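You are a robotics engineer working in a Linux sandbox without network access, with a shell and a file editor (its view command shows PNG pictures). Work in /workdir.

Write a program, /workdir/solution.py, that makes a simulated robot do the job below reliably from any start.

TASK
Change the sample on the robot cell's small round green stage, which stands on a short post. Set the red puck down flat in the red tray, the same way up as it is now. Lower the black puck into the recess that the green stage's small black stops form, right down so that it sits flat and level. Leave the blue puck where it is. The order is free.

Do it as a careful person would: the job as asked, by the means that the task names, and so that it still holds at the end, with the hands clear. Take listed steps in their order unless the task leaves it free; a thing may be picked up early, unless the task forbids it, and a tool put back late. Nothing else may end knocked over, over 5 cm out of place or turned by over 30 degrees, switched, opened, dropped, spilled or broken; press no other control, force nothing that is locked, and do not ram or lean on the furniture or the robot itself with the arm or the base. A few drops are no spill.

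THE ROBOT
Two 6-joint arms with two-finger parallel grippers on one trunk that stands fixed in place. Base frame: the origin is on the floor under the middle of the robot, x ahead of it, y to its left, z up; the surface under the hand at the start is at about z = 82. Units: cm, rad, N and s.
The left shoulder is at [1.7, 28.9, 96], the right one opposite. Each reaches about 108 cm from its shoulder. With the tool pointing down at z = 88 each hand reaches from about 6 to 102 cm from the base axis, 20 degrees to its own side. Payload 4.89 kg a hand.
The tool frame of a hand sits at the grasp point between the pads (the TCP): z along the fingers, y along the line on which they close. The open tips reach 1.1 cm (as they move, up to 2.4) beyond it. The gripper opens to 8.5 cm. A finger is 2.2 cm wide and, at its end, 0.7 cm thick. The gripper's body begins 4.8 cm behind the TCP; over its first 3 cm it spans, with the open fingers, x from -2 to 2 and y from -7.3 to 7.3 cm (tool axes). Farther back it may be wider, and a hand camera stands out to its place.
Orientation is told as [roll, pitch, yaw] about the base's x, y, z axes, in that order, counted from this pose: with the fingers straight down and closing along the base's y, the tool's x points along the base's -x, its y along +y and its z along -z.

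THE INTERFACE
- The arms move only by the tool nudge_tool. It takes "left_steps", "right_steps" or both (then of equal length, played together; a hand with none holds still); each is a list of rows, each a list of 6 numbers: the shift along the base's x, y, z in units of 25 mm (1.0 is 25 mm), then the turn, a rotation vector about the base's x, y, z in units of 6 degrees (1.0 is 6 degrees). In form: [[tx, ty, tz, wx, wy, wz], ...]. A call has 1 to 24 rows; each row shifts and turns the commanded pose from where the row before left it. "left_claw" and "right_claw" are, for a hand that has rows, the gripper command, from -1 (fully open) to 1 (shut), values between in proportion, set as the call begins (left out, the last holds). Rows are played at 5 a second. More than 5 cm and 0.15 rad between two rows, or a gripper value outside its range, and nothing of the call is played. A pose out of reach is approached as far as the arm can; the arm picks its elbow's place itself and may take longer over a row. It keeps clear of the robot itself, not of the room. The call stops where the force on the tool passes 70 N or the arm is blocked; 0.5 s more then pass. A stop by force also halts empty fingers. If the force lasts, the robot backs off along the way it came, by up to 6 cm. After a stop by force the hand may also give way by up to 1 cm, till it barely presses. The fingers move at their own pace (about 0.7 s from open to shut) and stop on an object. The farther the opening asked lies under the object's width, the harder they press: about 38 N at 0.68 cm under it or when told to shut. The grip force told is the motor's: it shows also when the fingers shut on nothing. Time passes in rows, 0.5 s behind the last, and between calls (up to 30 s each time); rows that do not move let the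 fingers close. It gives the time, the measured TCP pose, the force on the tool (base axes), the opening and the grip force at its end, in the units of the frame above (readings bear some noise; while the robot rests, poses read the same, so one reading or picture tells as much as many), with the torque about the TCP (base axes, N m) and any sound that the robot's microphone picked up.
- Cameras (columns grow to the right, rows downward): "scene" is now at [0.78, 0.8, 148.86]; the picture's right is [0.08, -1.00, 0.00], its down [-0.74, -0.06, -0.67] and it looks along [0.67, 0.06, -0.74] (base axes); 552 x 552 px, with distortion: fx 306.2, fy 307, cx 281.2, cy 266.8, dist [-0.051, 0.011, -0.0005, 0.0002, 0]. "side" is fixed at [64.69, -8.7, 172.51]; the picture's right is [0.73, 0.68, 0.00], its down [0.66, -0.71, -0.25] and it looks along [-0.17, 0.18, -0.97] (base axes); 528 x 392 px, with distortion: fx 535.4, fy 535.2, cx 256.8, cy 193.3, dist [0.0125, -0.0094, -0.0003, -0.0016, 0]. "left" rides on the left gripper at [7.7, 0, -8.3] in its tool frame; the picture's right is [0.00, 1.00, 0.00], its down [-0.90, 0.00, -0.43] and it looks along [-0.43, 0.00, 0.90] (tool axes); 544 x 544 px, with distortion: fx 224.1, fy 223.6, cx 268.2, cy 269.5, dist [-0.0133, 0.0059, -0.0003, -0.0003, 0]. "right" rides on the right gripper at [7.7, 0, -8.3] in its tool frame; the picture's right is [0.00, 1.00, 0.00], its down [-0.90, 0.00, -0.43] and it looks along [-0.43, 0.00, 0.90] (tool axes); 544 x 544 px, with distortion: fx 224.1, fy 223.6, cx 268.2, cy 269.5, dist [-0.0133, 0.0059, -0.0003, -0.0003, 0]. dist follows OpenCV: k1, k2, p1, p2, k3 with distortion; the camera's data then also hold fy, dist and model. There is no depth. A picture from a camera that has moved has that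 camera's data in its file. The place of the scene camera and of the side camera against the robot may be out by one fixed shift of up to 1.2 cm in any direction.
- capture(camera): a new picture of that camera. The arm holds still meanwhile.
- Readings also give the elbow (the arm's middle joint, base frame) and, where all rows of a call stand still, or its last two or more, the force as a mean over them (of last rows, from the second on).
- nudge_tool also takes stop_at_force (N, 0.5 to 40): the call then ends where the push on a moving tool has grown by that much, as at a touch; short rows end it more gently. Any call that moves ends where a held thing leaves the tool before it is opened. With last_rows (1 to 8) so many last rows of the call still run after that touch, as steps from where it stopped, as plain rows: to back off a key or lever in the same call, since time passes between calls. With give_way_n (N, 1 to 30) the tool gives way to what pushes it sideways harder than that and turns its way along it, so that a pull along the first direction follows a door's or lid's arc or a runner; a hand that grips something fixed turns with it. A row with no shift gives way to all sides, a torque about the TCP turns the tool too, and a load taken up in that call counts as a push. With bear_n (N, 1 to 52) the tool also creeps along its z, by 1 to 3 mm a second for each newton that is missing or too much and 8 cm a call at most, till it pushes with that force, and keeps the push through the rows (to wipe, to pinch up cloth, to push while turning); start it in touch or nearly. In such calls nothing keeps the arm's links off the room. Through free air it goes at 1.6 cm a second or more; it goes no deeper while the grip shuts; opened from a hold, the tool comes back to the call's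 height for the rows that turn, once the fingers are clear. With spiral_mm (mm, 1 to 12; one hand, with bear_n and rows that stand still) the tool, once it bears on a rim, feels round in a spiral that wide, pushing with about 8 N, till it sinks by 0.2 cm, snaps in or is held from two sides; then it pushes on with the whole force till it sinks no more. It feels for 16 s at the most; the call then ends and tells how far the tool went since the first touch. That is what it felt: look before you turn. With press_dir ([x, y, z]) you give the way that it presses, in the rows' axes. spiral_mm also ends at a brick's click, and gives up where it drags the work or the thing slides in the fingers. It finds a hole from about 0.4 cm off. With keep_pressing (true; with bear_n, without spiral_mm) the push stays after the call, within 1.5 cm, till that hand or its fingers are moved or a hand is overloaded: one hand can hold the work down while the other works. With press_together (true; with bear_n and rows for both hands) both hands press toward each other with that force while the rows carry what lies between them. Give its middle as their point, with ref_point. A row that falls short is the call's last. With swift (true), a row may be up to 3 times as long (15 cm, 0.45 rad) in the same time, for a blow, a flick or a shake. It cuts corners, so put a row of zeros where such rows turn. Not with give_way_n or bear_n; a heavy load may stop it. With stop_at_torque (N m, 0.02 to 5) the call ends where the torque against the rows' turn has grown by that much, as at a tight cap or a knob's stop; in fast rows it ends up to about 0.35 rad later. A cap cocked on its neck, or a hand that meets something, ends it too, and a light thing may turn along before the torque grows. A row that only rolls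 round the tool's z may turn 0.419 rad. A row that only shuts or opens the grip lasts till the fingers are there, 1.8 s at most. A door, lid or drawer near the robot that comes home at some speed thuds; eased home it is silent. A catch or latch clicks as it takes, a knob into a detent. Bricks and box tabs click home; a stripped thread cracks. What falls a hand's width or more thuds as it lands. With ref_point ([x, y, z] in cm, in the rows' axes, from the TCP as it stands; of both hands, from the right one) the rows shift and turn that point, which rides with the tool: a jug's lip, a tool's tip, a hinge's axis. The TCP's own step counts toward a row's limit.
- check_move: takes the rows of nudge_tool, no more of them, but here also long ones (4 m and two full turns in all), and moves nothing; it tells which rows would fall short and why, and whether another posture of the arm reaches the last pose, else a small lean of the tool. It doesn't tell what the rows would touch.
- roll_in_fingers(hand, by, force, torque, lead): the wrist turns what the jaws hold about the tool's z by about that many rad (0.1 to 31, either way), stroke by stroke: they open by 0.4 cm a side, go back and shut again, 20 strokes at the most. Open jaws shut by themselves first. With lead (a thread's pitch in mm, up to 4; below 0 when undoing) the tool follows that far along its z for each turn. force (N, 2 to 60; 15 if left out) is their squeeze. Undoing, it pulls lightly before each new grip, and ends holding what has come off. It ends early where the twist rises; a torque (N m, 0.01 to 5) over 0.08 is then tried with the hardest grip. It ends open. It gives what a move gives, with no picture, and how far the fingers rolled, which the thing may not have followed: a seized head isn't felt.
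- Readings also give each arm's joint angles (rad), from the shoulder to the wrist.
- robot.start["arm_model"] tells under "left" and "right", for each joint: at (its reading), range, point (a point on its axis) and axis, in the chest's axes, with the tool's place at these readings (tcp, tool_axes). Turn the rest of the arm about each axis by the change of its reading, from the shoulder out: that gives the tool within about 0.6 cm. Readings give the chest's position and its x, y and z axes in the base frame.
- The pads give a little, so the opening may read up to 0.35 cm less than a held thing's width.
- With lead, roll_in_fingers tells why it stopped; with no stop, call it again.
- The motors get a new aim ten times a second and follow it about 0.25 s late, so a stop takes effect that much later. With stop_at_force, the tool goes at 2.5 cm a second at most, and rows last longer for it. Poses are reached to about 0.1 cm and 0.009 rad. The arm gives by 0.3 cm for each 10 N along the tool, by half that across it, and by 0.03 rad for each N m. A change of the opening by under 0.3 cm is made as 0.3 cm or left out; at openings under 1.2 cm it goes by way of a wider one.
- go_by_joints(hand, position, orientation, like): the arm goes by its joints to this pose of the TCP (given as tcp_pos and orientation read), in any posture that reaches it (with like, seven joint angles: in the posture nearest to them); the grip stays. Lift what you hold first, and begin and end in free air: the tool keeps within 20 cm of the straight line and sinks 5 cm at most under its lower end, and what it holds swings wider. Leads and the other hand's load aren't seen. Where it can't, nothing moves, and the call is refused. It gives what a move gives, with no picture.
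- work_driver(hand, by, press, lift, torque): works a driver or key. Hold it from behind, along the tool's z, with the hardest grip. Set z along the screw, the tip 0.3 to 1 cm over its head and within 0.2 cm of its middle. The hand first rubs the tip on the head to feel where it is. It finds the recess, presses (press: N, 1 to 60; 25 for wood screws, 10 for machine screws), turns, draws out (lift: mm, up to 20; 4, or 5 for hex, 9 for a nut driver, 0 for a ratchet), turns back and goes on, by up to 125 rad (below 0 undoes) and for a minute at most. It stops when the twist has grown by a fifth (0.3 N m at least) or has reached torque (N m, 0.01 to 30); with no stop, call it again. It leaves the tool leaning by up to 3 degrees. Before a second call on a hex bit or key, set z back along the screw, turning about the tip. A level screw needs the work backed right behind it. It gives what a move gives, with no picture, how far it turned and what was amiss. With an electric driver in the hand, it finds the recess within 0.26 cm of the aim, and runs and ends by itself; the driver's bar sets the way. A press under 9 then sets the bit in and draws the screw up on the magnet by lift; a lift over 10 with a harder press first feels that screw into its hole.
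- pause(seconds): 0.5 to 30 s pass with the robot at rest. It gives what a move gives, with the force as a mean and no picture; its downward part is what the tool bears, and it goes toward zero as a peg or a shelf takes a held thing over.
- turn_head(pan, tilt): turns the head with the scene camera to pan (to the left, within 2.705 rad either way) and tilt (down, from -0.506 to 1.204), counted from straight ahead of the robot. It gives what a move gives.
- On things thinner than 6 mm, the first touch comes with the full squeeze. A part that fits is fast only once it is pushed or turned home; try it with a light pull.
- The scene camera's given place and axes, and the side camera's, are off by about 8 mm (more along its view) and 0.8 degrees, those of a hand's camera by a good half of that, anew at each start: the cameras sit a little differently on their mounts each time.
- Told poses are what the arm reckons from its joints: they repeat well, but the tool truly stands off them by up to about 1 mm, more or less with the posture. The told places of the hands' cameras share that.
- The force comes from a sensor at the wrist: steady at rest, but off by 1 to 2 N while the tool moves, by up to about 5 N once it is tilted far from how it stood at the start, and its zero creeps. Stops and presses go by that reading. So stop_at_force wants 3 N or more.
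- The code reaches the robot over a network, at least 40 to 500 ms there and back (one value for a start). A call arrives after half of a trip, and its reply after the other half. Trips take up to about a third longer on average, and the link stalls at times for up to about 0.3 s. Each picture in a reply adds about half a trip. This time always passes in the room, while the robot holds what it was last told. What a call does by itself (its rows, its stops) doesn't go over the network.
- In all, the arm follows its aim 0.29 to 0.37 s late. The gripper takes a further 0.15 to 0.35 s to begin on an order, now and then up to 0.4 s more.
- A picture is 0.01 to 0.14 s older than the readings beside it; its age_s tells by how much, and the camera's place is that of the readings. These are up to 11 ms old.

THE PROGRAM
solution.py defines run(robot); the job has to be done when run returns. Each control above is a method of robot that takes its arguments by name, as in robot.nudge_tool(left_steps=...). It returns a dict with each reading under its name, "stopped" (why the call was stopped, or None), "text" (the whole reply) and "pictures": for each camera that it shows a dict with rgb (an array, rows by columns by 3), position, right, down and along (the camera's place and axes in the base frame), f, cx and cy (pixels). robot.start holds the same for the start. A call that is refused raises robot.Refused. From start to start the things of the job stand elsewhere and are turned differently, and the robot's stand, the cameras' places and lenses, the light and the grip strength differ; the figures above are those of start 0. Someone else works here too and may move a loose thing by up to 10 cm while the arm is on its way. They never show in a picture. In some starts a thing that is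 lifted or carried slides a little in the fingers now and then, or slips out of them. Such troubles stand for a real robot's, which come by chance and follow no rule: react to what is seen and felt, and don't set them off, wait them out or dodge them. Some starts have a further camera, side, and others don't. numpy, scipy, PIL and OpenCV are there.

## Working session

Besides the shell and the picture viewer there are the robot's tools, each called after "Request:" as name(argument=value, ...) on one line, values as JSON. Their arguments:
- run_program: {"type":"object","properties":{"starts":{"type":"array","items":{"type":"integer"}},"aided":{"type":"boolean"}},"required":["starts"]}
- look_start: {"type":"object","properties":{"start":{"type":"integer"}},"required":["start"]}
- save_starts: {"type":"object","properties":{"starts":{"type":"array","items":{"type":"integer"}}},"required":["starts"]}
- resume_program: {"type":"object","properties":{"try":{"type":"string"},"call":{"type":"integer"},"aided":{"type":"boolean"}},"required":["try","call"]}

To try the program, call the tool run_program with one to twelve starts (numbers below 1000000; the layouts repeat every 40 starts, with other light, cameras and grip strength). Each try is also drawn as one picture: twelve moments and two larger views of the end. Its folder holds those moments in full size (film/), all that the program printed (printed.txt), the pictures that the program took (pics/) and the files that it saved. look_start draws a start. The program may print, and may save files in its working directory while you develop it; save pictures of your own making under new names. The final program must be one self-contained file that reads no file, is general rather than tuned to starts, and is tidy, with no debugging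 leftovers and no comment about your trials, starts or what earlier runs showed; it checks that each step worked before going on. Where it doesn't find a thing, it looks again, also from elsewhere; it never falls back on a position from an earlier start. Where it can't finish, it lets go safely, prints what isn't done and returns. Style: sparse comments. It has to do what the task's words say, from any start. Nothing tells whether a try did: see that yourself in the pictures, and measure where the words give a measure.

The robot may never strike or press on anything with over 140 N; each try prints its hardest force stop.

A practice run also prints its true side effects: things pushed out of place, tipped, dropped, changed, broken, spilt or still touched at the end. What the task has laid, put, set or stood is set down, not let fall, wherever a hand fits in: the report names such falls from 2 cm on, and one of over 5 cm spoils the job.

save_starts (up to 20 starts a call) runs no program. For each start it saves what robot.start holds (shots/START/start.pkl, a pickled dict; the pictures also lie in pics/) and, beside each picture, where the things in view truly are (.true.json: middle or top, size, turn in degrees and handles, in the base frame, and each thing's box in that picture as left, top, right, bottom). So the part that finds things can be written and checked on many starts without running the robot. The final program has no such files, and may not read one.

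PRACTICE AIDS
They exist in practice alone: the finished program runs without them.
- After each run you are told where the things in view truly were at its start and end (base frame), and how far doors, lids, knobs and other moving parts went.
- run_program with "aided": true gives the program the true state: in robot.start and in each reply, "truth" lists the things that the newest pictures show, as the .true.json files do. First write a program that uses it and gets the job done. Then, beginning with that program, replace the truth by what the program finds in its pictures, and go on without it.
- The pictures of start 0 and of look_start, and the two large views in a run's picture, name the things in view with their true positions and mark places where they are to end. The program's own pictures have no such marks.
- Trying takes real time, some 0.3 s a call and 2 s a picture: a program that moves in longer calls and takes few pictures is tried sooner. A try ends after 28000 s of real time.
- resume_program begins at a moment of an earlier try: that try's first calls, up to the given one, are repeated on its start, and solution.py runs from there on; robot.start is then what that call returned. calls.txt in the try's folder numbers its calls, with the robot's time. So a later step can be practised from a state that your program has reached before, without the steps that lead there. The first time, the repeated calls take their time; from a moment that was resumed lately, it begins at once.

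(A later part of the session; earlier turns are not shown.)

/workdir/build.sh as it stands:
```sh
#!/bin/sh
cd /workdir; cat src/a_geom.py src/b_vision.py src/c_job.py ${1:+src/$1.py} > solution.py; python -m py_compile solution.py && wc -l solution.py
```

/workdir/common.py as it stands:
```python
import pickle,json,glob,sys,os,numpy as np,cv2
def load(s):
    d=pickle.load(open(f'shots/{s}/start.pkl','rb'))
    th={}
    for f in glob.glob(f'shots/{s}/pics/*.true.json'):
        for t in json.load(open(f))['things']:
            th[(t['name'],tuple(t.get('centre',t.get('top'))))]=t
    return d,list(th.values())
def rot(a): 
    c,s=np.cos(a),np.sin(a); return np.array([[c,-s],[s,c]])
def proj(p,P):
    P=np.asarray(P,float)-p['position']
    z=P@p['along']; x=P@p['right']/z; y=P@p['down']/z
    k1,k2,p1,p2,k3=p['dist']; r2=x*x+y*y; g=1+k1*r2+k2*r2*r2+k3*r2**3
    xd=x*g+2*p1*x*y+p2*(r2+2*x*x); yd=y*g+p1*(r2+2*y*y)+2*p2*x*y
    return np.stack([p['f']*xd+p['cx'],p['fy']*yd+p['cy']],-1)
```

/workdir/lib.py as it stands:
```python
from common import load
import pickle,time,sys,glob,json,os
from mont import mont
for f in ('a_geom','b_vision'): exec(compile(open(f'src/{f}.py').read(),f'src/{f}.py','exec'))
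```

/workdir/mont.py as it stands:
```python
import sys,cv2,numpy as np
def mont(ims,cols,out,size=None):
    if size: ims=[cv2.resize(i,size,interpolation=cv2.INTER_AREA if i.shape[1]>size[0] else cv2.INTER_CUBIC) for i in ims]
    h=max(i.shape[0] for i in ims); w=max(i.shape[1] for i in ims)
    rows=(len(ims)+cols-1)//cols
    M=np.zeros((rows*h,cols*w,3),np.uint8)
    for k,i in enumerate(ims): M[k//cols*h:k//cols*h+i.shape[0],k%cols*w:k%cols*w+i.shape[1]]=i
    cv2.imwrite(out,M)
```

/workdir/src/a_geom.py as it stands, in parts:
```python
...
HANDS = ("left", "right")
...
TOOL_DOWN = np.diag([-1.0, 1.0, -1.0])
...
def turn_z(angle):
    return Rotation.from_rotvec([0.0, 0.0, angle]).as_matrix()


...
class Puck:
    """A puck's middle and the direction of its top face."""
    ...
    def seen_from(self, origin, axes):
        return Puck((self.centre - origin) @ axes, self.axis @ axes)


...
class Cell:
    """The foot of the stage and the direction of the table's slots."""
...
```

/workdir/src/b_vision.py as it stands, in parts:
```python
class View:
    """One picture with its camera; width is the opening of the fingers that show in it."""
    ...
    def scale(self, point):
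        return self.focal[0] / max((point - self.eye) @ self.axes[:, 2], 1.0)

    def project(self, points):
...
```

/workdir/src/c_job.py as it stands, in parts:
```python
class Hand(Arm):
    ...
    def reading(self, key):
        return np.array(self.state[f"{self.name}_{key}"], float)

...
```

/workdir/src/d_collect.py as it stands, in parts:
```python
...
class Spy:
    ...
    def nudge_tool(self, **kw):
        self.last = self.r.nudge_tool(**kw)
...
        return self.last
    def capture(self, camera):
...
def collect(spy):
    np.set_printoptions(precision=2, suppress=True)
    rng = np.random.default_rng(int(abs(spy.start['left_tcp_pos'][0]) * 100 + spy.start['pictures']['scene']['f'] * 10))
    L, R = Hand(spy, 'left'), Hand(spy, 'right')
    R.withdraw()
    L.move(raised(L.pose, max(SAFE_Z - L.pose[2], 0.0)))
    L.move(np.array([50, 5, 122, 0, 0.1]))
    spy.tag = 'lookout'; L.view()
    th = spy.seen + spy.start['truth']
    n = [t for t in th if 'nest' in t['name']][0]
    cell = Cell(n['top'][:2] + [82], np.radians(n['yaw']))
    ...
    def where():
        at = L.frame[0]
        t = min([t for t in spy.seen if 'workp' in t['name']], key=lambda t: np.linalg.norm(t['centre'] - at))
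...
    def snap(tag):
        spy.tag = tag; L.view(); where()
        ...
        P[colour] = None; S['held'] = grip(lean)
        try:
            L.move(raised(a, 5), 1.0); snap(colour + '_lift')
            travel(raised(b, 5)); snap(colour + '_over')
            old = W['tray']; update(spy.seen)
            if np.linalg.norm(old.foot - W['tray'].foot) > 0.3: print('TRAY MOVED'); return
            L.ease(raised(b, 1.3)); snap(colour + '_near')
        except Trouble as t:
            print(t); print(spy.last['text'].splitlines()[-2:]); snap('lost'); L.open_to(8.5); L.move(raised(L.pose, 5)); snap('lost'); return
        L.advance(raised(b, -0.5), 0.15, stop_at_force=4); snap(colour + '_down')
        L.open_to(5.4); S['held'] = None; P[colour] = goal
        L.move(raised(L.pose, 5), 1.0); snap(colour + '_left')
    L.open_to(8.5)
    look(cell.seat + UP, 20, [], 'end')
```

Request:
run_program(starts=[0,2], aided=true)

```text
start 0: the program ran to its end; ended at 100 s after 61 calls; force stops 0; side effects: none; picture: runs/006_start0/film.png
truly, at the start (base frame, cm): round workpiece middle [71.0, 4.8, 91.2], turned -5.0 degrees; reject tray top [63.9, -9.6, 82.4], turned 85.0 degrees; round workpiece middle [73.8, -2.2, 83.2], turned 18.0 degrees; first cell pick-up nest top [71.0, 4.8, 90.0], turned -5.0 degrees; reject tray middle [63.9, -9.6, 83.2], turned 85.0 degrees; round workpiece middle [79.2, -12.4, 83.2], turned 20.0 degrees; first cell emergency stop middle [30.3, 9.0, 78.8], slid to 0.0 (shut 0.0, open 1.0); first cell teach button middle [35.0, 16.9, 76.5], slid to -0.0 (shut 0.0, open 0.4); first cell master button middle [36.6, 8.5, 76.5], slid to -0.0 (shut 0.0, open 0.4)
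truly, at the end (base frame, cm): round workpiece middle [63.9, -9.6, 83.6], turned 15.0 degrees; reject tray top [63.9, -9.6, 82.4], turned 85.0 degrees; round workpiece middle [71.0, 4.8, 91.2], turned 54.0 degrees; first cell pick-up nest top [71.0, 4.8, 90.0], turned -5.0 degrees; round workpiece middle [79.2, -12.4, 83.2], turned 20.0 degrees; reject tray middle [63.9, -9.6, 83.2], turned 85.0 degrees; teach pendant middle [99.5, -9.1, 83.7], turned -8.0 degrees; first cell master button middle [36.6, 8.5, 76.5], slid to -0.0 (shut 0.0, open 0.4)
truly, parts that move: first cell emergency stop slides from 0 (shut) to 10 (open) mm: 0 at the start, 0 to 0 on the way, 0 at the end; first cell teach button slides from 0 (shut) to 4 (open) mm: -0 at the start, -0 to -0 on the way, -0 at the end; first cell master button slides from 0 (shut) to 4 (open) mm: -0 at the start, -0 to -0 on the way, -0 at the end; first robot turret turns from -70 (shut) to 70 (open) degrees: 0 at the start, 0 to 0 on the way, 0 at the end; first cell motors button slides from 0 (shut) to 4 (open) mm: -0 at the start, -0 to -0 on the way, -0 at the end
survey [ 73.39  -2.19 111.61   0.99  -0.02] 11.9
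survey [ 76.62  -8.2  105.64  -0.71   0.24] 16.2
stage [ 73.28  -2.35 105.29  -1.11   0.04] 18.0
stage [76.09  8.9  99.85  0.78 -0.19] 23.4
stage [65.18  1.79 96.   -2.32 -0.2 ] 32.4
red 1.444445728028483 [71.    4.8  93.14 -0.35  0.  ] [63.9  -9.6  85.54 -0.    0.  ]
    red_hover [ 0.07 -0.03  6.88] 0 5.43 0.1 38.9
    red_grip [-0.01 -0.01  1.85] 0 3.95 37.4 44.7
    red_lift [-0.06  0.02  1.93] 1 3.95 37.6 46.7
    red_over [-0.02 -0.05  1.87] 0 3.95 37.8 50.5
    red_near [-0.05 -0.02  1.92] 0 3.95 37.8 53.5
   STOP stopped in row 13 (left hand): the force on the tool changed by as much as was asked; the commanded 
contact [-0.05 -0.05  0.02  0.    0.  ]
    red_down [-0.04  0.05  1.86] 0 3.95 37.8 57.0
    red_left [-0.06  0.02  6.92] 0 5.4 0.1 60.5
close [73.26 -8.51 99.56 -1.29  0.01] 64.0
close [80.08  0.8  94.01  0.53  0.08] 68.4
black 1.2885351620473273 [73.93 -2.56 85.35 -1.22 -0.26] [71.34  4.61 93.35 -0.52 -0.26]
    black_hover [-1.48  0.09  7.04] 0 5.4 0.0 74.1
    black_grip [-0.17 -0.01  2.06] 0 4.01 37.8 79.9
    black_lift [-0.14 -0.02  2.07] 0 4.01 37.5 82.1
    black_over [-0.2   0.01  2.11] 0 3.95 38.0 85.9
    black_near [-0.14  0.01  2.06] 0 3.95 37.6 88.9
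   STOP stopped in row 13 (left hand): the force on the tool changed by as much as was asked; the commanded 
contact [ 0.02 -0.02 -0.05  0.   -0.  ]
    black_down [-0.12  0.01  2.04] 0 3.95 38.1 92.3
    black_left [-1.52  0.04  6.97] 0 5.43 0.0 95.9
end [73.52  1.85 99.27 -0.98 -0.32] 99.5

start 2: the program ran to its end; ended at 102 s after 61 calls; force stops 0; side effects: none; picture: runs/006_start2/film.png
truly, at the start (base frame, cm): round workpiece middle [72.3, 16.2, 91.2], turned 3.0 degrees; reject tray top [67.2, 1.0, 82.4], turned 93.0 degrees; round workpiece middle [87.7, -6.6, 83.2], turned 177.0 degrees; first cell pick-up nest top [72.3, 16.2, 90.0], turned 3.0 degrees
truly, at the end (base frame, cm): round workpiece middle [67.2, 1.0, 83.6], turned 23.0 degrees; reject tray top [67.2, 1.0, 82.4], turned 93.0 degrees; round workpiece middle [72.3, 16.2, 91.2], turned -103.0 degrees; first cell pick-up nest top [72.3, 16.2, 90.0], turned 3.0 degrees; round workpiece middle [82.8, 0.3, 83.2], turned 28.0 degrees; reject tray middle [67.2, 1.0, 83.2], turned 93.0 degrees; teach pendant middle [102.5, 6.4, 83.7], turned 0.0 degrees; first robot turret middle [111.6, 40.0, 107.3], turned to 0.0 degrees (shut -70.0, open 70.0)
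truly, parts that move: first robot turret turns from -70 (shut) to 70 (open) degrees: 0 at the start, 0 to 0 on the way, 0 at the end; first cell master button slides from 0 (shut) to 4 (open) mm: -0 at the start, -0 to -0 on the way, -0 at the end; first cell teach button slides from 0 (shut) to 4 (open) mm: -0 at the start, -0 to -0 on the way, -0 at the end; first cell motors button slides from 0 (shut) to 4 (open) mm: -0 at the start, -0 to -0 on the way, -0 at the end; first cell emergency stop slides from 0 (shut) to 10 (open) mm: 0 at the start, 0 to 0 on the way, 0 at the end
survey [ 76.28  11.77 112.85   1.61  -0.06] 12.9
survey [ 80.75  -1.36 106.74  -0.71   0.13] 18.4
stage [ 79.76   9.67 105.16  -0.62  -0.13] 20.6
stage [ 75.9   22.97 100.12   1.12  -0.12] 25.9
stage [68.78 12.49 95.15 -2.16 -0.37] 34.0
red 1.441702694293385 [72.3  16.2  93.14 -0.17  0.  ] [67.2   1.   85.54  0.17  0.  ]
    red_hover [-0.04  0.04  6.94] 0 5.45 0.0 41.5
    red_grip [0.03 0.02 1.94] 0 3.92 31.7 47.1
    red_lift [ 0.06 -0.02  1.99] 1 3.92 31.2 49.1
    red_over [0.06 0.05 2.04] 0 3.92 31.6 52.9
    red_near [0.   0.03 1.96] 0 3.92 31.4 55.9
   STOP stopped in row 12 (left hand): the force on the tool changed by as much as was asked; the commanded 
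contact [ 0.04 -0.04  0.1   0.    0.  ]
    red_down [0.04 0.04 1.94] 0 3.92 32.1 59.1
    red_left [0.04 0.06 6.97] 0 5.4 0.1 62.9
close [ 85.74   2.44 100.27   1.57  -0.28] 66.6
close [85.38 -6.77 94.5  -1.57  0.41] 74.7
black 1.1199879422964731 [87.7  -5.85 85.39 -1.57  0.52] [71.56 16.33 93.39 -0.17  0.52]
    black_hover [2.96 0.02 6.56] 0 5.4 0.0 77.6
    black_grip [ 0.45 -0.06  2.16] 0 4.0 31.7 82.8
    black_lift [0.41 0.03 2.22] 0 4.0 31.7 84.8
    black_over [0.5  0.   2.21] 0 4.0 31.9 88.4
    black_near [ 0.46 -0.03  2.29] 1 4.0 31.5 91.4
   STOP stopped in row 12 (left hand): the force on the tool changed by as much as was asked; the commanded 
contact [ 0.01  0.01  0.04  0.   -0.  ]
    black_down [ 0.41 -0.    2.22] 0 4.0 32.0 94.7
    black_left [ 2.96 -0.    6.61] 0 5.45 0.0 98.3
end [ 77.43  14.56 102.68  -0.35   0.14] 101.5
```

```bash
cd /workdir && ls runs && python - <<'E'
s=open('src/d_collect.py').read()
s=s.replace("        print(tag, goal, spy.last['clock'])\n","")
s=s.replace("        if self.last['stopped']: print('   STOP', self.last['stopped'][:100])\n","        if self.last['stopped'] and kw.get('stop_at_force') != 4: print('   STOP', self.last['stopped'][:140])\n")
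s=s.replace("""        print('   ', spy.tag, Puck(t['centre']).seen_from(*L.frame).centre, t['tilt'], L.width, L.reading('grasp_force'), spy.last['clock'])
""","""        c = Puck(t['centre']).seen_from(*L.frame).centre
        if spy.tag.endswith('grip'): S['c'] = c
        if spy.tag == 'lost' or (spy.tag[-4:] in ('lift', 'over', 'near', 'down') and 'hover' not in spy.tag and (np.linalg.norm(c - S['c']) > 0.2 or t['tilt'] > 2)):
            print('   ', spy.tag, S['c'], c, t['tilt'], L.width, L.reading('grasp_force'), spy.last['clock'])
""")
s=s.replace("        print(colour, m, a, b)\n","")
s=s.replace("print('contact', L.pose - b); ","")
s=s.replace("print(spy.last['text']); ","print(spy.last['text'].splitlines()[-2:]); ")
open('src/d_collect.py','w').write(s)
E
./build.sh d_collect
```

```text
003_start0
004_start22
005_start22
006_start0
006_start2
887 solution.py
```

Request:
run_program(starts=[1,3,5,6,7,8,9,11,12,13,14,15], aided=true)

```text
start 1: the program ran to its end; ended at 118 s after 63 calls; force stops 0; side effects: none; picture: runs/007_start1/film.png
truly, at the start (base frame, cm): round workpiece middle [73.2, 0.4, 91.2], turned 1.0 degrees; reject tray top [67.5, -14.5, 82.4], turned 91.0 degrees; round workpiece middle [83.9, -7.0, 83.2], turned 112.0 degrees; first cell pick-up nest top [73.2, 0.4, 90.0], turned 1.0 degrees; reject tray middle [67.5, -14.5, 83.2], turned 91.0 degrees; first cell teach button middle [36.2, 9.0, 76.5], slid to -0.0 (shut 0.0, open 0.4); first cell motors button middle [36.1, 14.5, 76.5], slid to -0.0 (shut 0.0, open 0.4); first cell emergency stop middle [32.3, 0.7, 78.8], slid to 0.0 (shut 0.0, open 1.0); first cell master button middle [38.6, 0.8, 76.5], slid to -0.0 (shut 0.0, open 0.4)
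truly, at the end (base frame, cm): round workpiece middle [67.5, -14.5, 83.6], turned 31.0 degrees; reject tray top [67.5, -14.5, 82.4], turned 91.0 degrees; round workpiece middle [73.1, 0.3, 91.2], turned 92.0 degrees; first cell pick-up nest top [73.2, 0.4, 90.0], turned 1.0 degrees; reject tray middle [67.5, -14.5, 83.2], turned 91.0 degrees; round workpiece middle [83.0, -15.8, 83.2], turned 26.0 degrees; teach pendant middle [102.9, -10.5, 83.7], turned -2.0 degrees; first cell master button middle [38.6, 0.8, 76.5], slid to -0.0 (shut 0.0, open 0.4)
truly, parts that move: first cell teach button slides from 0 (shut) to 4 (open) mm: -0 at the start, -0 to -0 on the way, -0 at the end; first cell motors button slides from 0 (shut) to 4 (open) mm: -0 at the start, -0 to -0 on the way, -0 at the end; first cell emergency stop slides from 0 (shut) to 10 (open) mm: 0 at the start, 0 to 0 on the way, 0 at the end; first cell master button slides from 0 (shut) to 4 (open) mm: -0 at the start, -0 to -0 on the way, -0 at the end; first robot turret turns from -70 (shut) to 70 (open) degrees: 0 at the start, 0 to 0 on the way, 0 at the end

start 3: the program ran to its end; ended at 101 s after 63 calls; force stops 0; side effects: none; picture: runs/007_start3/film.png
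truly, at the start (base frame, cm): round workpiece middle [74.7, 7.0, 91.2], turned 4.0 degrees; reject tray top [69.8, -8.2, 82.4], turned 94.0 degrees; round workpiece middle [81.3, -16.7, 83.2], turned 126.0 degrees; first cell pick-up nest top [74.7, 7.0, 90.0], turned 4.0 degrees; first robot wrist middle [84.6, 29.3, 143.0], turned to 0.0 degrees (shut -100.0, open 30.0); reject tray middle [69.8, -8.2, 83.2], turned 94.0 degrees; first cell motors button middle [37.0, 19.2, 76.5], slid to -0.0 (shut 0.0, open 0.4); first cell teach button middle [37.3, 13.7, 76.5], slid to -0.0 (shut 0.0, open 0.4)
truly, at the end (base frame, cm): round workpiece middle [69.8, -8.3, 83.6], turned 33.0 degrees; reject tray top [69.8, -8.2, 82.4], turned 94.0 degrees; round workpiece middle [74.7, 7.0, 91.2], turned 149.0 degrees; first cell pick-up nest top [74.7, 7.0, 90.0], turned 4.0 degrees; round workpiece middle [85.3, -8.7, 83.2], turned 29.0 degrees; reject tray middle [69.8, -8.2, 83.2], turned 94.0 degrees; teach pendant middle [105.0, -2.5, 83.7], turned 1.0 degrees; first robot turret middle [113.9, 31.1, 107.3], turned to 0.0 degrees (shut -70.0, open 70.0)
truly, parts that move: first robot wrist turns from -100 (shut) to 30 (open) degrees: 0 at the start, 0 to 0 on the way, 0 at the end; first cell motors button slides from 0 (shut) to 4 (open) mm: -0 at the start, -0 to -0 on the way, -0 at the end; first cell teach button slides from 0 (shut) to 4 (open) mm: -0 at the start, -0 to -0 on the way, -0 at the end; first robot turret turns from -70 (shut) to 70 (open) degrees: 0 at the start, 0 to 0 on the way, 0 at the end; first cell master button slides from 0 (shut) to 4 (open) mm: -0 at the start, -0 to -0 on the way, -0 at the end; first cell emergency stop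 slides from 0 (shut) to 10 (open) mm: 0 at the start, 0 to 0 on the way, 0 at the end
BLACK MOVED [ 81.3  -16.7   83.25] [80.2  -8.3  83.25]
    black_over [ 0.6  -0.01  2.13] [ 0.8  -0.03  2.39] 0 3.92 34.5 87.4
    black_near [ 0.6  -0.01  2.13] [0.78 0.01 2.45] 0 3.92 34.4 90.4
    black_down [ 0.6  -0.01  2.13] [0.75 0.01 2.36] 0 3.92 34.9 93.4

start 5: the program ran to its end; ended at 101 s after 62 calls; force stops 0; side effects: none; picture: runs/007_start5/film.png
truly, at the start (base frame, cm): round workpiece middle [72.3, 6.0, 91.2], turned 4.0 degrees; reject tray top [67.4, -9.3, 82.4], turned 94.0 degrees; round workpiece middle [84.5, -1.7, 83.2], turned -61.0 degrees; first cell pick-up nest top [72.3, 6.0, 90.0], turned 4.0 degrees; first cell motors button middle [34.5, 18.0, 76.5], slid to -0.0 (shut 0.0, open 0.4); first cell teach button middle [34.8, 12.5, 76.5], slid to -0.0 (shut 0.0, open 0.4); first robot wrist middle [82.0, 28.3, 143.0], turned to 0.0 degrees (shut -100.0, open 30.0); first cell master button middle [37.7, 4.4, 76.5], slid to -0.0 (shut 0.0, open 0.4); reject tray middle [67.4, -9.3, 83.2], turned 94.0 degrees; first cell emergency stop middle [31.4, 3.9, 78.8], slid to 0.0 (shut 0.0, open 1.0)
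truly, at the end (base frame, cm): round workpiece middle [67.3, -9.3, 83.6], turned 34.0 degrees; reject tray top [67.4, -9.3, 82.4], turned 94.0 degrees; round workpiece middle [72.2, 6.0, 91.2], turned -61.0 degrees; first cell pick-up nest top [72.3, 6.0, 90.0], turned 4.0 degrees; round workpiece middle [83.0, -9.7, 83.2], turned 29.0 degrees; reject tray middle [67.4, -9.3, 83.2], turned 94.0 degrees; teach pendant middle [102.6, -3.3, 83.7], turned 1.0 degrees
truly, parts that move: first cell motors button slides from 0 (shut) to 4 (open) mm: -0 at the start, -0 to -0 on the way, -0 at the end; first cell teach button slides from 0 (shut) to 4 (open) mm: -0 at the start, -0 to -0 on the way, -0 at the end; first robot wrist turns from -100 (shut) to 30 (open) degrees: 0 at the start, 0 to 0 on the way, 0 at the end; first cell master button slides from 0 (shut) to 4 (open) mm: -0 at the start, -0 to -0 on the way, -0 at the end; first cell emergency stop slides from 0 (shut) to 10 (open) mm: 0 at the start, 0 to 0 on the way, 0 at the end; first robot turret turns from -70 (shut) to 70 (open) degrees: 0 at the start, 0 to 0 on the way, 0 at the end

start 6: the program crashed; ended at 81 s after 47 calls; force stops 0; side effects: none; picture: runs/007_start6/film.png
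truly, at the start (base frame, cm): round workpiece middle [73.7, -8.5, 91.2], turned -5.0 degrees; reject tray top [66.7, -22.9, 82.4], turned 85.0 degrees; round workpiece middle [76.2, -16.3, 83.2], turned -24.0 degrees; first cell pick-up nest top [73.7, -8.5, 90.0], turned -5.0 degrees; reject tray middle [66.7, -22.9, 83.2], turned 85.0 degrees; first cell motors button middle [38.1, 9.0, 76.5], slid to -0.0 (shut 0.0, open 0.4); first cell teach button middle [37.7, 3.5, 76.5], slid to -0.0 (shut 0.0, open 0.4); first cell emergency stop middle [33.0, -4.4, 78.8], slid to 0.0 (shut 0.0, open 1.0); first cell master button middle [39.3, -4.9, 76.5], slid to -0.0 (shut 0.0, open 0.4); first cell home button middle [30.1, 9.7, 76.5], slid to -0.0 (shut 0.0, open 0.4); first cell start button middle [29.7, 4.2, 76.5], slid to -0.0 (shut 0.0, open 0.4); first cell jog plus button middle [30.6, 15.1, 76.5], slid to -0.0 (shut 0.0, open 0.4)
truly, at the end (base frame, cm): round workpiece middle [66.7, -22.9, 83.6], turned 25.0 degrees; reject tray top [66.7, -22.9, 82.4], turned 85.0 degrees; round workpiece middle [82.5, -19.5, 83.2], turned -22.0 degrees; first cell pick-up nest top [73.7, -8.5, 90.0], turned -5.0 degrees; round workpiece middle [82.0, -25.6, 83.2], turned 20.0 degrees; reject tray middle [66.7, -22.9, 83.2], turned 85.0 degrees; teach pendant middle [102.3, -22.2, 83.7], turned -8.0 degrees; first cell master button middle [39.3, -4.9, 76.5], slid to -0.0 (shut 0.0, open 0.4)
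truly, parts that move: first cell motors button slides from 0 (shut) to 4 (open) mm: -0 at the start, -0 to -0 on the way, -0 at the end; first cell teach button slides from 0 (shut) to 4 (open) mm: -0 at the start, -0 to -0 on the way, -0 at the end; first cell emergency stop slides from 0 (shut) to 10 (open) mm: 0 at the start, 0 to 0 on the way, 0 at the end; first cell master button slides from 0 (shut) to 4 (open) mm: -0 at the start, -0 to -0 on the way, -0 at the end; first cell home button slides from 0 (shut) to 4 (open) mm: -0 at the start, -0 to -0 on the way, -0 at the end; first cell start button slides from 0 (shut) to 4 (open) mm: -0 at the start, -0 to -0 on the way, -0 at the end; first cell jog plus button slides from 0 (shut) to 4 (open) mm: -0 at the start, -0 to -0 on the way, -0 at the end; first robot wrist turns from -100 (shut) to 30 (open) degrees: 0 at the start, 0 to 0 on the way, 0 at the end
BLACK MOVED [ 76.2  -16.3   83.25] [ 82.5  -19.5   83.25]
Traceback (most recent call last):
  File "solution.py", line 784, in run
    collect(spy)
    ~~~~~~~^^^^^
  File "solution.py", line 872, in collect
    a = best(grip(lean), P[colour], colour, 5.4)[1]; travel(raised(a, 5)); snap(colour + '_hover')
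                                                     ~~~~~~^^^^^^^^^^^^^^
  File "solution.py", line 812, in travel
    if path is None: raise Trouble('no path')
                     ^^^^^^^^^^^^^^^^^^^^^^^^
<run_path>.Trouble: no path

start 7: the program ran to its end; ended at 86 s after 58 calls; force stops 0; side effects: none; picture: runs/007_start7/film.png
truly, at the start (base frame, cm): round workpiece middle [72.3, 1.2, 91.2], turned -3.0 degrees; reject tray top [65.8, -13.4, 82.4], turned 87.0 degrees; round workpiece middle [80.8, -23.3, 83.2], turned -169.0 degrees; first cell pick-up nest top [72.3, 1.2, 90.0], turned -3.0 degrees; reject tray middle [65.8, -13.4, 83.2], turned 87.0 degrees; round workpiece middle [81.2, -15.6, 83.2], turned 22.0 degrees; first cell motors button middle [36.1, 17.4, 76.5], slid to -0.0 (shut 0.0, open 0.4); first cell teach button middle [35.9, 11.9, 76.5], slid to -0.0 (shut 0.0, open 0.4); first robot wrist middle [84.5, 22.3, 143.0], turned to 0.0 degrees (shut -100.0, open 30.0); first cell master button middle [37.8, 3.6, 76.5], slid to -0.0 (shut 0.0, open 0.4); first cell emergency stop middle [31.5, 3.8, 78.8], slid to 0.0 (shut 0.0, open 1.0)
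truly, at the end (base frame, cm): round workpiece middle [65.9, -13.3, 83.6], turned 18.0 degrees; reject tray top [65.8, -13.4, 82.4], turned 87.0 degrees; round workpiece middle [72.3, 1.1, 91.2], turned -99.0 degrees; first cell pick-up nest top [72.3, 1.2, 90.0], turned -3.0 degrees; round workpiece middle [81.2, -15.6, 83.2], turned 22.0 degrees; reject tray middle [65.8, -13.4, 83.2], turned 87.0 degrees; teach pendant middle [101.4, -11.5, 83.7], turned -6.0 degrees
truly, parts that move: first cell motors button slides from 0 (shut) to 4 (open) mm: -0 at the start, -0 to -0 on the way, -0 at the end; first cell teach button slides from 0 (shut) to 4 (open) mm: -0 at the start, -0 to -0 on the way, -0 at the end; first robot wrist turns from -100 (shut) to 30 (open) degrees: 0 at the start, 0 to 0 on the way, 0 at the end; first cell master button slides from 0 (shut) to 4 (open) mm: -0 at the start, -0 to -0 on the way, -0 at the end; first cell emergency stop slides from 0 (shut) to 10 (open) mm: 0 at the start, 0 to 0 on the way, 0 at the end; first robot turret turns from -70 (shut) to 70 (open) degrees: 0 at the start, 0 to 0 on the way, 0 at the end

start 8: the program crashed; ended at 88 s after 50 calls; force stops 0; side effects: cell1 piece is still touched; picture: runs/007_start8/film.png
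truly, at the start (base frame, cm): round workpiece middle [85.5, 4.6, 91.2], turned -46.0 degrees; reject tray top [70.7, -1.6, 82.4], turned 44.0 degrees; round workpiece middle [82.8, -6.7, 83.2], turned 145.0 degrees; first cell pick-up nest top [85.5, 4.6, 90.0], turned -46.0 degrees; first cell emergency stop middle [57.5, 34.4, 78.8], slid to 0.0 (shut 0.0, open 1.0)
truly, at the end (base frame, cm): round workpiece middle [70.7, -1.7, 83.6], turned -56.0 degrees; reject tray top [70.7, -1.6, 82.4], turned 44.0 degrees; round workpiece middle [73.7, -9.0, 83.2], turned 145.0 degrees; first cell pick-up nest top [85.5, 4.6, 90.0], turned -46.0 degrees; round workpiece middle [80.5, -13.7, 83.2], turned -21.0 degrees; reject tray middle [70.7, -1.6, 83.2], turned 44.0 degrees; teach pendant middle [98.0, -24.6, 83.7], turned -49.0 degrees; first cell master button middle [61.9, 29.9, 76.5], slid to -0.0 (shut 0.0, open 0.4)
truly, parts that move: first cell emergency stop slides from 0 (shut) to 10 (open) mm: 0 at the start, 0 to 0 on the way, 0 at the end; first cell master button slides from 0 (shut) to 4 (open) mm: -0 at the start, -0 to -0 on the way, -0 at the end; first cell teach button slides from 0 (shut) to 4 (open) mm: -0 at the start, -0 to -0 on the way, -0 at the end; first cell motors button slides from 0 (shut) to 4 (open) mm: -0 at the start, -0 to -0 on the way, -0 at the end
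BLACK MOVED [82.8  -6.7  83.25] [76.5  -8.3  83.25]
   STOP stopped in row 13 (left hand): the force on the tool changed by as much as was asked; the commanded pose now lies on the row's line, as far 
Traceback (most recent call last):
  File "solution.py", line 784, in run
    collect(spy)
    ~~~~~~~^^^^^
  File "solution.py", line 873, in collect
    L.ease(a); L.open_to(0); snap(colour + '_grip')
    ~~~~~~^^^
  File "solution.py", line 753, in ease
    self.move(goal, 0.4, stop_at_force=6)
    ~~~~~~~~~^^^^^^^^^^^^^^^^^^^^^^^^^^^^
  File "solution.py", line 750, in move
    raise Trouble(f"the {self.name} hand did not arrive: {stopped or 'it fell short'}")
<run_path>.Trouble: the left hand did not arrive: stopped in row 13 (left hand): the force on the tool changed by as much as was asked; the commanded pose now lies on the row's line, as far along as the tool got

start 9: the program ran to its end; ended at 100 s after 63 calls; force stops 0; side effects: none; picture: runs/007_start9/film.png
truly, at the start (base frame, cm): round workpiece middle [72.5, -11.7, 91.2], turned -5.0 degrees; reject tray top [65.4, -26.0, 82.4], turned 85.0 degrees; round workpiece middle [74.5, -21.6, 83.2], turned -11.0 degrees; first cell pick-up nest top [72.5, -11.7, 90.0], turned -5.0 degrees; reject tray middle [65.4, -26.0, 83.2], turned 85.0 degrees; first robot wrist middle [85.5, 8.9, 143.0], turned to 0.0 degrees (shut -100.0, open 30.0); first cell motors button middle [36.9, 5.9, 76.5], slid to -0.0 (shut 0.0, open 0.4); first cell teach button middle [36.5, 0.4, 76.5], slid to -0.0 (shut 0.0, open 0.4); round workpiece middle [80.7, -28.8, 83.2], turned 20.0 degrees
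truly, at the end (base frame, cm): round workpiece middle [65.5, -26.1, 83.6], turned 25.0 degrees; reject tray top [65.4, -26.0, 82.4], turned 85.0 degrees; round workpiece middle [72.5, -11.7, 91.2], turned 0.0 degrees; first cell pick-up nest top [72.5, -11.7, 90.0], turned -5.0 degrees; round workpiece middle [80.7, -28.8, 83.2], turned 20.0 degrees; reject tray middle [65.4, -26.0, 83.2], turned 85.0 degrees; teach pendant middle [101.1, -25.5, 83.7], turned -8.0 degrees; first robot turret middle [114.8, 6.5, 107.3], turned to 0.0 degrees (shut -70.0, open 70.0)
truly, parts that move: first robot wrist turns from -100 (shut) to 30 (open) degrees: 0 at the start, 0 to 0 on the way, 0 at the end; first cell motors button slides from 0 (shut) to 4 (open) mm: -0 at the start, -0 to -0 on the way, -0 at the end; first cell teach button slides from 0 (shut) to 4 (open) mm: -0 at the start, -0 to -0 on the way, -0 at the end; first cell master button slides from 0 (shut) to 4 (open) mm: -0 at the start, -0 to -0 on the way, -0 at the end; first robot turret turns from -70 (shut) to 70 (open) degrees: 0 at the start, 0 to 0 on the way, 0 at the end; first cell emergency stop slides from 0 (shut) to 10 (open) mm: 0 at the start, 0 to 0 on the way, 0 at the end; first cell start button slides from 0 (shut) to 4 (open) mm: -0 at the start, -0 to -0 on the way, -0 at the end; first cell home button slides from 0 (shut) to 4 (open) mm: -0 at the start, -0 to -0 on the way, -0 at the end

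start 11: the program crashed; ended at 7 s after 5 calls; force stops 0; side effects: none; picture: runs/007_start11/film.png
truly, at the start (base frame, cm): round workpiece middle [78.4, -1.5, 91.2], turned 6.0 degrees; reject tray top [74.2, -16.9, 82.4], turned 96.0 degrees; round workpiece middle [83.5, -7.9, 83.2], turned -92.0 degrees; first cell pick-up nest top [78.4, -1.5, 90.0], turned 6.0 degrees; first cell motors button middle [40.1, 8.9, 76.5], slid to -0.0 (shut 0.0, open 0.4); first cell teach button middle [40.7, 3.4, 76.5], slid to -0.0 (shut 0.0, open 0.4); first cell jog plus button middle [31.5, 13.4, 76.5], slid to -0.0 (shut 0.0, open 0.4); first cell jog minus button middle [31.0, 18.4, 76.5], slid to -0.0 (shut 0.0, open 0.4); first robot wrist middle [87.2, 21.3, 143.0], turned to 0.0 degrees (shut -100.0, open 30.0); first cell home button middle [32.1, 8.0, 76.5], slid to -0.0 (shut 0.0, open 0.4); first cell master button middle [43.9, -4.6, 76.5], slid to -0.0 (shut 0.0, open 0.4); first cell emergency stop middle [37.7, -5.3, 78.8], slid to 0.0 (shut 0.0, open 1.0)
truly, at the end (base frame, cm): round workpiece middle [78.4, -1.5, 91.2], turned 6.0 degrees; reject tray top [74.2, -16.9, 82.4], turned 96.0 degrees; round workpiece middle [83.5, -7.9, 83.2], turned -92.0 degrees; first cell pick-up nest top [78.4, -1.5, 90.0], turned 6.0 degrees
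truly, parts that move: first cell motors button slides from 0 (shut) to 4 (open) mm: -0 at the start, -0 to -0 on the way, -0 at the end; first cell teach button slides from 0 (shut) to 4 (open) mm: -0 at the start, -0 to -0 on the way, -0 at the end; first cell jog plus button slides from 0 (shut) to 4 (open) mm: -0 at the start, -0 to -0 on the way, -0 at the end; first cell jog minus button slides from 0 (shut) to 4 (open) mm: -0 at the start, -0 to -0 on the way, -0 at the end; first robot wrist turns from -100 (shut) to 30 (open) degrees: 0 at the start, 0 to 0 on the way, 0 at the end; first cell home button slides from 0 (shut) to 4 (open) mm: -0 at the start, -0 to -0 on the way, -0 at the end; first cell master button slides from 0 (shut) to 4 (open) mm: -0 at the start, -0 to -0 on the way, -0 at the end; first cell emergency stop slides from 0 (shut) to 10 (open) mm: 0 at the start, 0 to 0 on the way, 0 at the end
Traceback (most recent call last):
  File "solution.py", line 784, in run
    collect(spy)
    ~~~~~~~^^^^^
  File "solution.py", line 839, in collect
    look(cell.foot + turn_z(cell.yaw) @ [5, -13, 0], d, e, 'survey'); black_now()
    ~~~~^^^^^^^^^^^^^^^^^^^^^^^^^^^^^^^^^^^^^^^^^^^^^^^^^^^^^^^^^^^^
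  File "solution.py", line 821, in look
    fine = L.clearance(poses, L.width, solids() + [slab(82 + LOOSE_H)]) > 2
                                       ~~~~~~^^
  File "solution.py", line 808, in solids
    return cell.fittings() + cell.stage() + W['tray'].walls() + [p.solid() for c, p in P.items() if c != but and p]
                                            ~^^^^^^^^
KeyError: 'tray'

start 12: the program ran to its end; ended at 95 s after 63 calls; force stops 0; side effects: none; picture: runs/007_start12/film.png
truly, at the start (base frame, cm): round workpiece middle [78.0, -3.6, 91.2], turned 4.0 degrees; reject tray top [73.3, -18.9, 82.4], turned 94.0 degrees; round workpiece middle [88.8, -10.5, 83.2], turned -131.0 degrees; first cell pick-up nest top [78.0, -3.6, 90.0], turned 4.0 degrees; reject tray middle [73.3, -18.9, 83.2], turned 94.0 degrees; first cell emergency stop middle [37.2, -5.8, 78.8], slid to 0.0 (shut 0.0, open 1.0); first cell master button middle [43.5, -5.4, 76.5], slid to -0.0 (shut 0.0, open 0.4)
truly, at the end (base frame, cm): round workpiece middle [73.4, -18.9, 83.6], turned 34.0 degrees; reject tray top [73.3, -18.9, 82.4], turned 94.0 degrees; round workpiece middle [78.0, -3.5, 91.2], turned -151.0 degrees; first cell pick-up nest top [78.0, -3.6, 90.0], turned 4.0 degrees; round workpiece middle [88.8, -19.3, 83.2], turned 29.0 degrees; reject tray middle [73.3, -18.9, 83.2], turned 94.0 degrees; teach pendant middle [108.4, -12.8, 83.7], turned 1.0 degrees; first robot turret middle [117.0, 20.9, 107.3], turned to 0.0 degrees (shut -70.0, open 70.0)
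truly, parts that move: first cell emergency stop slides from 0 (shut) to 10 (open) mm: 0 at the start, 0 to 0 on the way, 0 at the end; first cell master button slides from 0 (shut) to 4 (open) mm: -0 at the start, -0 to -0 on the way, -0 at the end; first cell teach button slides from 0 (shut) to 4 (open) mm: -0 at the start, -0 to -0 on the way, -0 at the end; first cell motors button slides from 0 (shut) to 4 (open) mm: -0 at the start, -0 to -0 on the way, -0 at the end; first robot turret turns from -70 (shut) to 70 (open) degrees: 0 at the start, 0 to 0 on the way, 0 at the end

start 13: the program ran to its end; ended at 117 s after 59 calls; force stops 0; side effects: none; picture: runs/007_start13/film.png
truly, at the start (base frame, cm): round workpiece middle [73.7, 16.2, 91.2], turned 3.0 degrees; reject tray top [68.6, 1.1, 82.4], turned 93.0 degrees; round workpiece middle [90.6, -6.0, 83.2], turned -36.0 degrees; first cell pick-up nest top [73.7, 16.2, 90.0], turned 3.0 degrees; first robot wrist middle [83.8, 38.4, 143.0], turned to 0.0 degrees (shut -100.0, open 30.0); reject tray middle [68.6, 1.1, 83.2], turned 93.0 degrees; first cell master button middle [39.1, 15.3, 76.5], slid to -0.0 (shut 0.0, open 0.4); first cell teach button middle [36.4, 23.4, 76.5], slid to -0.0 (shut 0.0, open 0.4); first cell motors button middle [36.1, 28.9, 76.5], slid to -0.0 (shut 0.0, open 0.4); first cell emergency stop middle [32.8, 14.9, 78.8], slid to 0.0 (shut 0.0, open 1.0)
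truly, at the end (base frame, cm): round workpiece middle [68.6, 1.0, 83.6], turned 22.0 degrees; reject tray top [68.6, 1.1, 82.4], turned 93.0 degrees; round workpiece middle [73.6, 16.2, 91.2], turned 34.0 degrees; first cell pick-up nest top [73.7, 16.2, 90.0], turned 3.0 degrees; round workpiece middle [84.1, 0.3, 83.2], turned 28.0 degrees; reject tray middle [68.6, 1.1, 83.2], turned 93.0 degrees; teach pendant middle [103.8, 6.4, 83.7], turned 0.0 degrees; first robot turret middle [113.1, 39.9, 107.3], turned to 0.0 degrees (shut -70.0, open 70.0)
truly, parts that move: first robot wrist turns from -100 (shut) to 30 (open) degrees: 0 at the start, 0 to 0 on the way, 0 at the end; first cell master button slides from 0 (shut) to 4 (open) mm: -0 at the start, -0 to -0 on the way, -0 at the end; first cell teach button slides from 0 (shut) to 4 (open) mm: -0 at the start, -0 to -0 on the way, -0 at the end; first cell motors button slides from 0 (shut) to 4 (open) mm: -0 at the start, -0 to -0 on the way, -0 at the end; first cell emergency stop slides from 0 (shut) to 10 (open) mm: 0 at the start, 0 to 0 on the way, 0 at the end; first robot turret turns from -70 (shut) to 70 (open) degrees: 0 at the start, 0 to 0 on the way, 0 at the end; first robot cell hand turntable turns from 0 (shut) to 360 (open) degrees: 0 at the start, 0 to 0 on the way, 0 at the end

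start 14: the program crashed; ended at 68 s after 44 calls; force stops 0; side effects: cell1 piece is still touched; picture: runs/007_start14/film.png
truly, at the start (base frame, cm): round workpiece middle [72.3, 1.2, 91.2], turned -2.0 degrees; reject tray top [65.8, -13.4, 82.4], turned 88.0 degrees; round workpiece middle [82.0, -22.8, 83.2], turned -49.0 degrees; first cell pick-up nest top [72.3, 1.2, 90.0], turned -2.0 degrees; reject tray middle [65.8, -13.4, 83.2], turned 88.0 degrees; first robot wrist middle [84.5, 22.3, 143.0], turned to 0.0 degrees (shut -100.0, open 30.0); first cell motors button middle [36.1, 17.3, 76.5], slid to -0.0 (shut 0.0, open 0.4); first cell teach button middle [35.9, 11.8, 76.5], slid to -0.0 (shut 0.0, open 0.4); first cell master button middle [37.8, 3.4, 76.5], slid to -0.0 (shut 0.0, open 0.4); round workpiece middle [81.3, -15.6, 83.2], turned 23.0 degrees
truly, at the end (base frame, cm): round workpiece middle [65.8, -13.4, 83.6], turned 27.0 degrees; reject tray top [65.8, -13.4, 82.4], turned 88.0 degrees; round workpiece middle [87.7, -18.5, 83.2], turned -47.0 degrees; first cell pick-up nest top [72.3, 1.2, 90.0], turned -2.0 degrees; round workpiece middle [81.3, -15.6, 83.2], turned 23.0 degrees; teach pendant middle [101.5, -11.4, 83.7], turned -5.0 degrees; reject tray middle [65.8, -13.4, 83.2], turned 88.0 degrees
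truly, parts that move: first robot wrist turns from -100 (shut) to 30 (open) degrees: 0 at the start, 0 to 0 on the way, 0 at the end; first cell motors button slides from 0 (shut) to 4 (open) mm: -0 at the start, -0 to -0 on the way, -0 at the end; first cell teach button slides from 0 (shut) to 4 (open) mm: -0 at the start, -0 to -0 on the way, -0 at the end; first cell master button slides from 0 (shut) to 4 (open) mm: -0 at the start, -0 to -0 on the way, -0 at the end; first robot turret turns from -70 (shut) to 70 (open) degrees: 0 at the start, 0 to 0 on the way, 0 at the end; first cell emergency stop slides from 0 (shut) to 10 (open) mm: 0 at the start, 0 to 0 on the way, 0 at the end
    red_lift [-0.02 -0.01  1.87] [0.02 0.05 2.13] 0 4.01 12.1 41.0
    red_over [-0.02 -0.01  1.87] [-0.13  0.02  2.19] 0 3.96 36.1 44.7
    red_near [-0.02 -0.01  1.87] [-0.11  0.    2.13] 0 3.96 36.9 47.5
    red_down [-0.02 -0.01  1.87] [-0.12  0.04  2.11] 0 3.96 36.9 50.1
BLACK MOVED [ 82.   -22.8   83.25] [ 86.5  -19.3   83.25]
   STOP stopped in row 12 (left hand): the force on the tool changed by as much as was asked; the commanded pose now lies on the row's line, as far 
Traceback (most recent call last):
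  File "solution.py", line 784, in run
    collect(spy)
    ~~~~~~~^^^^^
  File "solution.py", line 873, in collect
    L.ease(a); L.open_to(0); snap(colour + '_grip')
    ~~~~~~^^^
  File "solution.py", line 753, in ease
    self.move(goal, 0.4, stop_at_force=6)
    ~~~~~~~~~^^^^^^^^^^^^^^^^^^^^^^^^^^^^
  File "solution.py", line 750, in move
    raise Trouble(f"the {self.name} hand did not arrive: {stopped or 'it fell short'}")
<run_path>.Trouble: the left hand did not arrive: stopped in row 12 (left hand): the force on the tool changed by as much as was asked; the commanded pose now lies on the row's line, as far along as the tool got

start 15: the program crashed; ended at 10 s after 5 calls; force stops 0; side effects: none; picture: runs/007_start15/film.png
truly, at the start (base frame, cm): round workpiece middle [76.8, 5.0, 91.2], turned 6.0 degrees; reject tray top [72.7, -10.5, 82.4], turned 96.0 degrees; round workpiece middle [91.2, -0.1, 83.2], turned -160.0 degrees; first cell pick-up nest top [76.8, 5.0, 90.0], turned 6.0 degrees; first robot wrist middle [85.6, 27.7, 143.0], turned to 0.0 degrees (shut -100.0, open 30.0)
truly, at the end (base frame, cm): round workpiece middle [76.8, 5.0, 91.2], turned 6.0 degrees; reject tray top [72.7, -10.5, 82.4], turned 96.0 degrees; round workpiece middle [91.2, -0.1, 83.2], turned -160.0 degrees; first cell pick-up nest top [76.8, 5.0, 90.0], turned 6.0 degrees
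truly, parts that move: first robot wrist turns from -100 (shut) to 30 (open) degrees: 0 at the start, 0 to 0 on the way, 0 at the end
Traceback (most recent call last):
  File "solution.py", line 784, in run
    collect(spy)
    ~~~~~~~^^^^^
  File "solution.py", line 839, in collect
    look(cell.foot + turn_z(cell.yaw) @ [5, -13, 0], d, e, 'survey'); black_now()
    ~~~~^^^^^^^^^^^^^^^^^^^^^^^^^^^^^^^^^^^^^^^^^^^^^^^^^^^^^^^^^^^^
  File "solution.py", line 821, in look
    fine = L.clearance(poses, L.width, solids() + [slab(82 + LOOSE_H)]) > 2
                                       ~~~~~~^^
  File "solution.py", line 808, in solids
    return cell.fittings() + cell.stage() + W['tray'].walls() + [p.solid() for c, p in P.items() if c != but and p]
                                            ~^^^^^^^^
KeyError: 'tray'
```

```bash
cd /workdir && cat >> lib.py <<'E'
np.set_printoptions(precision=2,suppress=True,linewidth=200)
def getlog(run):
    log=pickle.load(open(f'{run}/log.pkl','rb')); out=[]
    for tag,cam,p,r,th in log:
        p=dict(p); p['rgb']=cv2.imdecode(p['rgb'],1); out.append((tag,cam,p,r,th))
    return out
def cell_of(run):
    d,th=load(int(run.split('start')[-1])%40)
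    n=[t for t in th if 'nest' in t['name']][0]; return Cell(n['top'][:2]+[82],np.radians(n['yaw']))
def frame_of(r,h='left'):
    return np.array(r[h+'_tcp_pos']),Rotation.from_euler('xyz',r[h+'_orientation']).as_matrix()@TOOL_DOWN
def crop(v,pt,half=4.5,size=160,gain=None):
    c=v.project(np.array(pt,float)); s=v.scale(pt)*half
    M=np.array([[size/2/s,0,size/2-c[0]*size/2/s],[0,size/2/s,size/2-c[1]*size/2/s]])
    im=cv2.warpAffine(v.raw,M,(size,size),flags=cv2.INTER_CUBIC)[...,::-1]
    return np.ascontiguousarray(im),M
def mkview(e):
    v=View(e[2],e[3][e[1]+'_grip_width'] if e[1] in HANDS else None); v.raw=e[2]['rgb']; return v
def black_of(e,cell):
    bl=cell.foot+turn_z(cell.yaw)@[9.7,-16.4,1.25]
    c=[t for t in e[4] or [] if 'workp' in t['name'] and abs(t['centre'][2]-83.2)<0.15 and np.linalg.norm(t['centre']-bl)>1]
    return np.r_[c[0]['centre'][:2],83.25] if c else None
E
cat > t3.py <<'E'
from lib import *
for s in (3,6,8,14):
    run=f'runs/007_start{s}'; cell=cell_of(run); last=None
    for e in getlog(run):
        b=black_of(e,cell)
        if b is not None and (e[0].startswith('black') or e[0]=='close'): print(s,e[0],e[3]['clock'],b,'tcp',np.array(e[3]['left_tcp_pos']))
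ims=[]
for run in sorted(glob.glob('runs/00[67]*')):
    cell=cell_of(run); log=getlog(run)
    if len(log)<5: continue
    row=[]
    for e in log:
        b=black_of(e,cell)
        if e[0] in('survey','close','black_hover','stage') and b is not None:
            v=mkview(e); im,M=crop(v,b); im=(255*(im/255.)**0.7).astype(np.uint8); cv2.putText(im,run[14:]+' '+e[0][:7],(2,12),0,0.4,(0,255,255)); row.append(im)
    ims+=(row+[np.zeros_like(im)]*9)[:9]
mont(ims,9,'v/black.png')
E
python t3.py
```

```text
3 close 63.5 [ 81.3  -16.7   83.25] tcp [80.15 -7.2  94.97]
3 close 69.6 [ 81.3  -16.7   83.25] tcp [ 79.85 -14.38  94.46]
3 black_hover 73.6 [80.2  -8.3  83.25] tcp [ 81.27 -15.69  90.39]
3 black_hover 76.2 [80.2  -8.3  83.25] tcp [79.49 -7.68 90.27]
3 black_grip 81.3 [80.2  -8.3  83.25] tcp [79.51 -7.71 85.32]
6 close 69.3 [ 76.2  -16.3   83.25] tcp [ 75.75 -14.18  96.83]
6 close 76.0 [ 76.2  -16.3   83.25] tcp [ 79.61 -17.56  97.79]
6 black_hover 80.5 [ 82.5  -19.5   83.25] tcp [ 76.12 -16.11  90.22]
8 close 67.7 [82.8  -6.7  83.25] tcp [77.42 -8.47 95.18]
8 close 76.3 [82.8  -6.7  83.25] tcp [81.6  -2.52 93.75]
8 black_hover 83.4 [76.5  -8.3  83.25] tcp [82.72 -6.62 90.28]
8 black_hover 84.9 [73.8  -9.   83.25] tcp [76.4  -8.21 90.17]
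14 close 56.2 [ 82.   -22.8   83.25] tcp [ 78.42 -18.52 104.03]
14 close 58.5 [ 82.   -22.8   83.25] tcp [ 81.48 -21.25  92.53]
14 black_hover 61.6 [ 86.5  -19.3   83.25] tcp [ 82.02 -21.85  90.33]
14 black_hover 64.5 [ 87.6  -18.5   83.25] tcp [ 85.58 -18.81  90.35]
```

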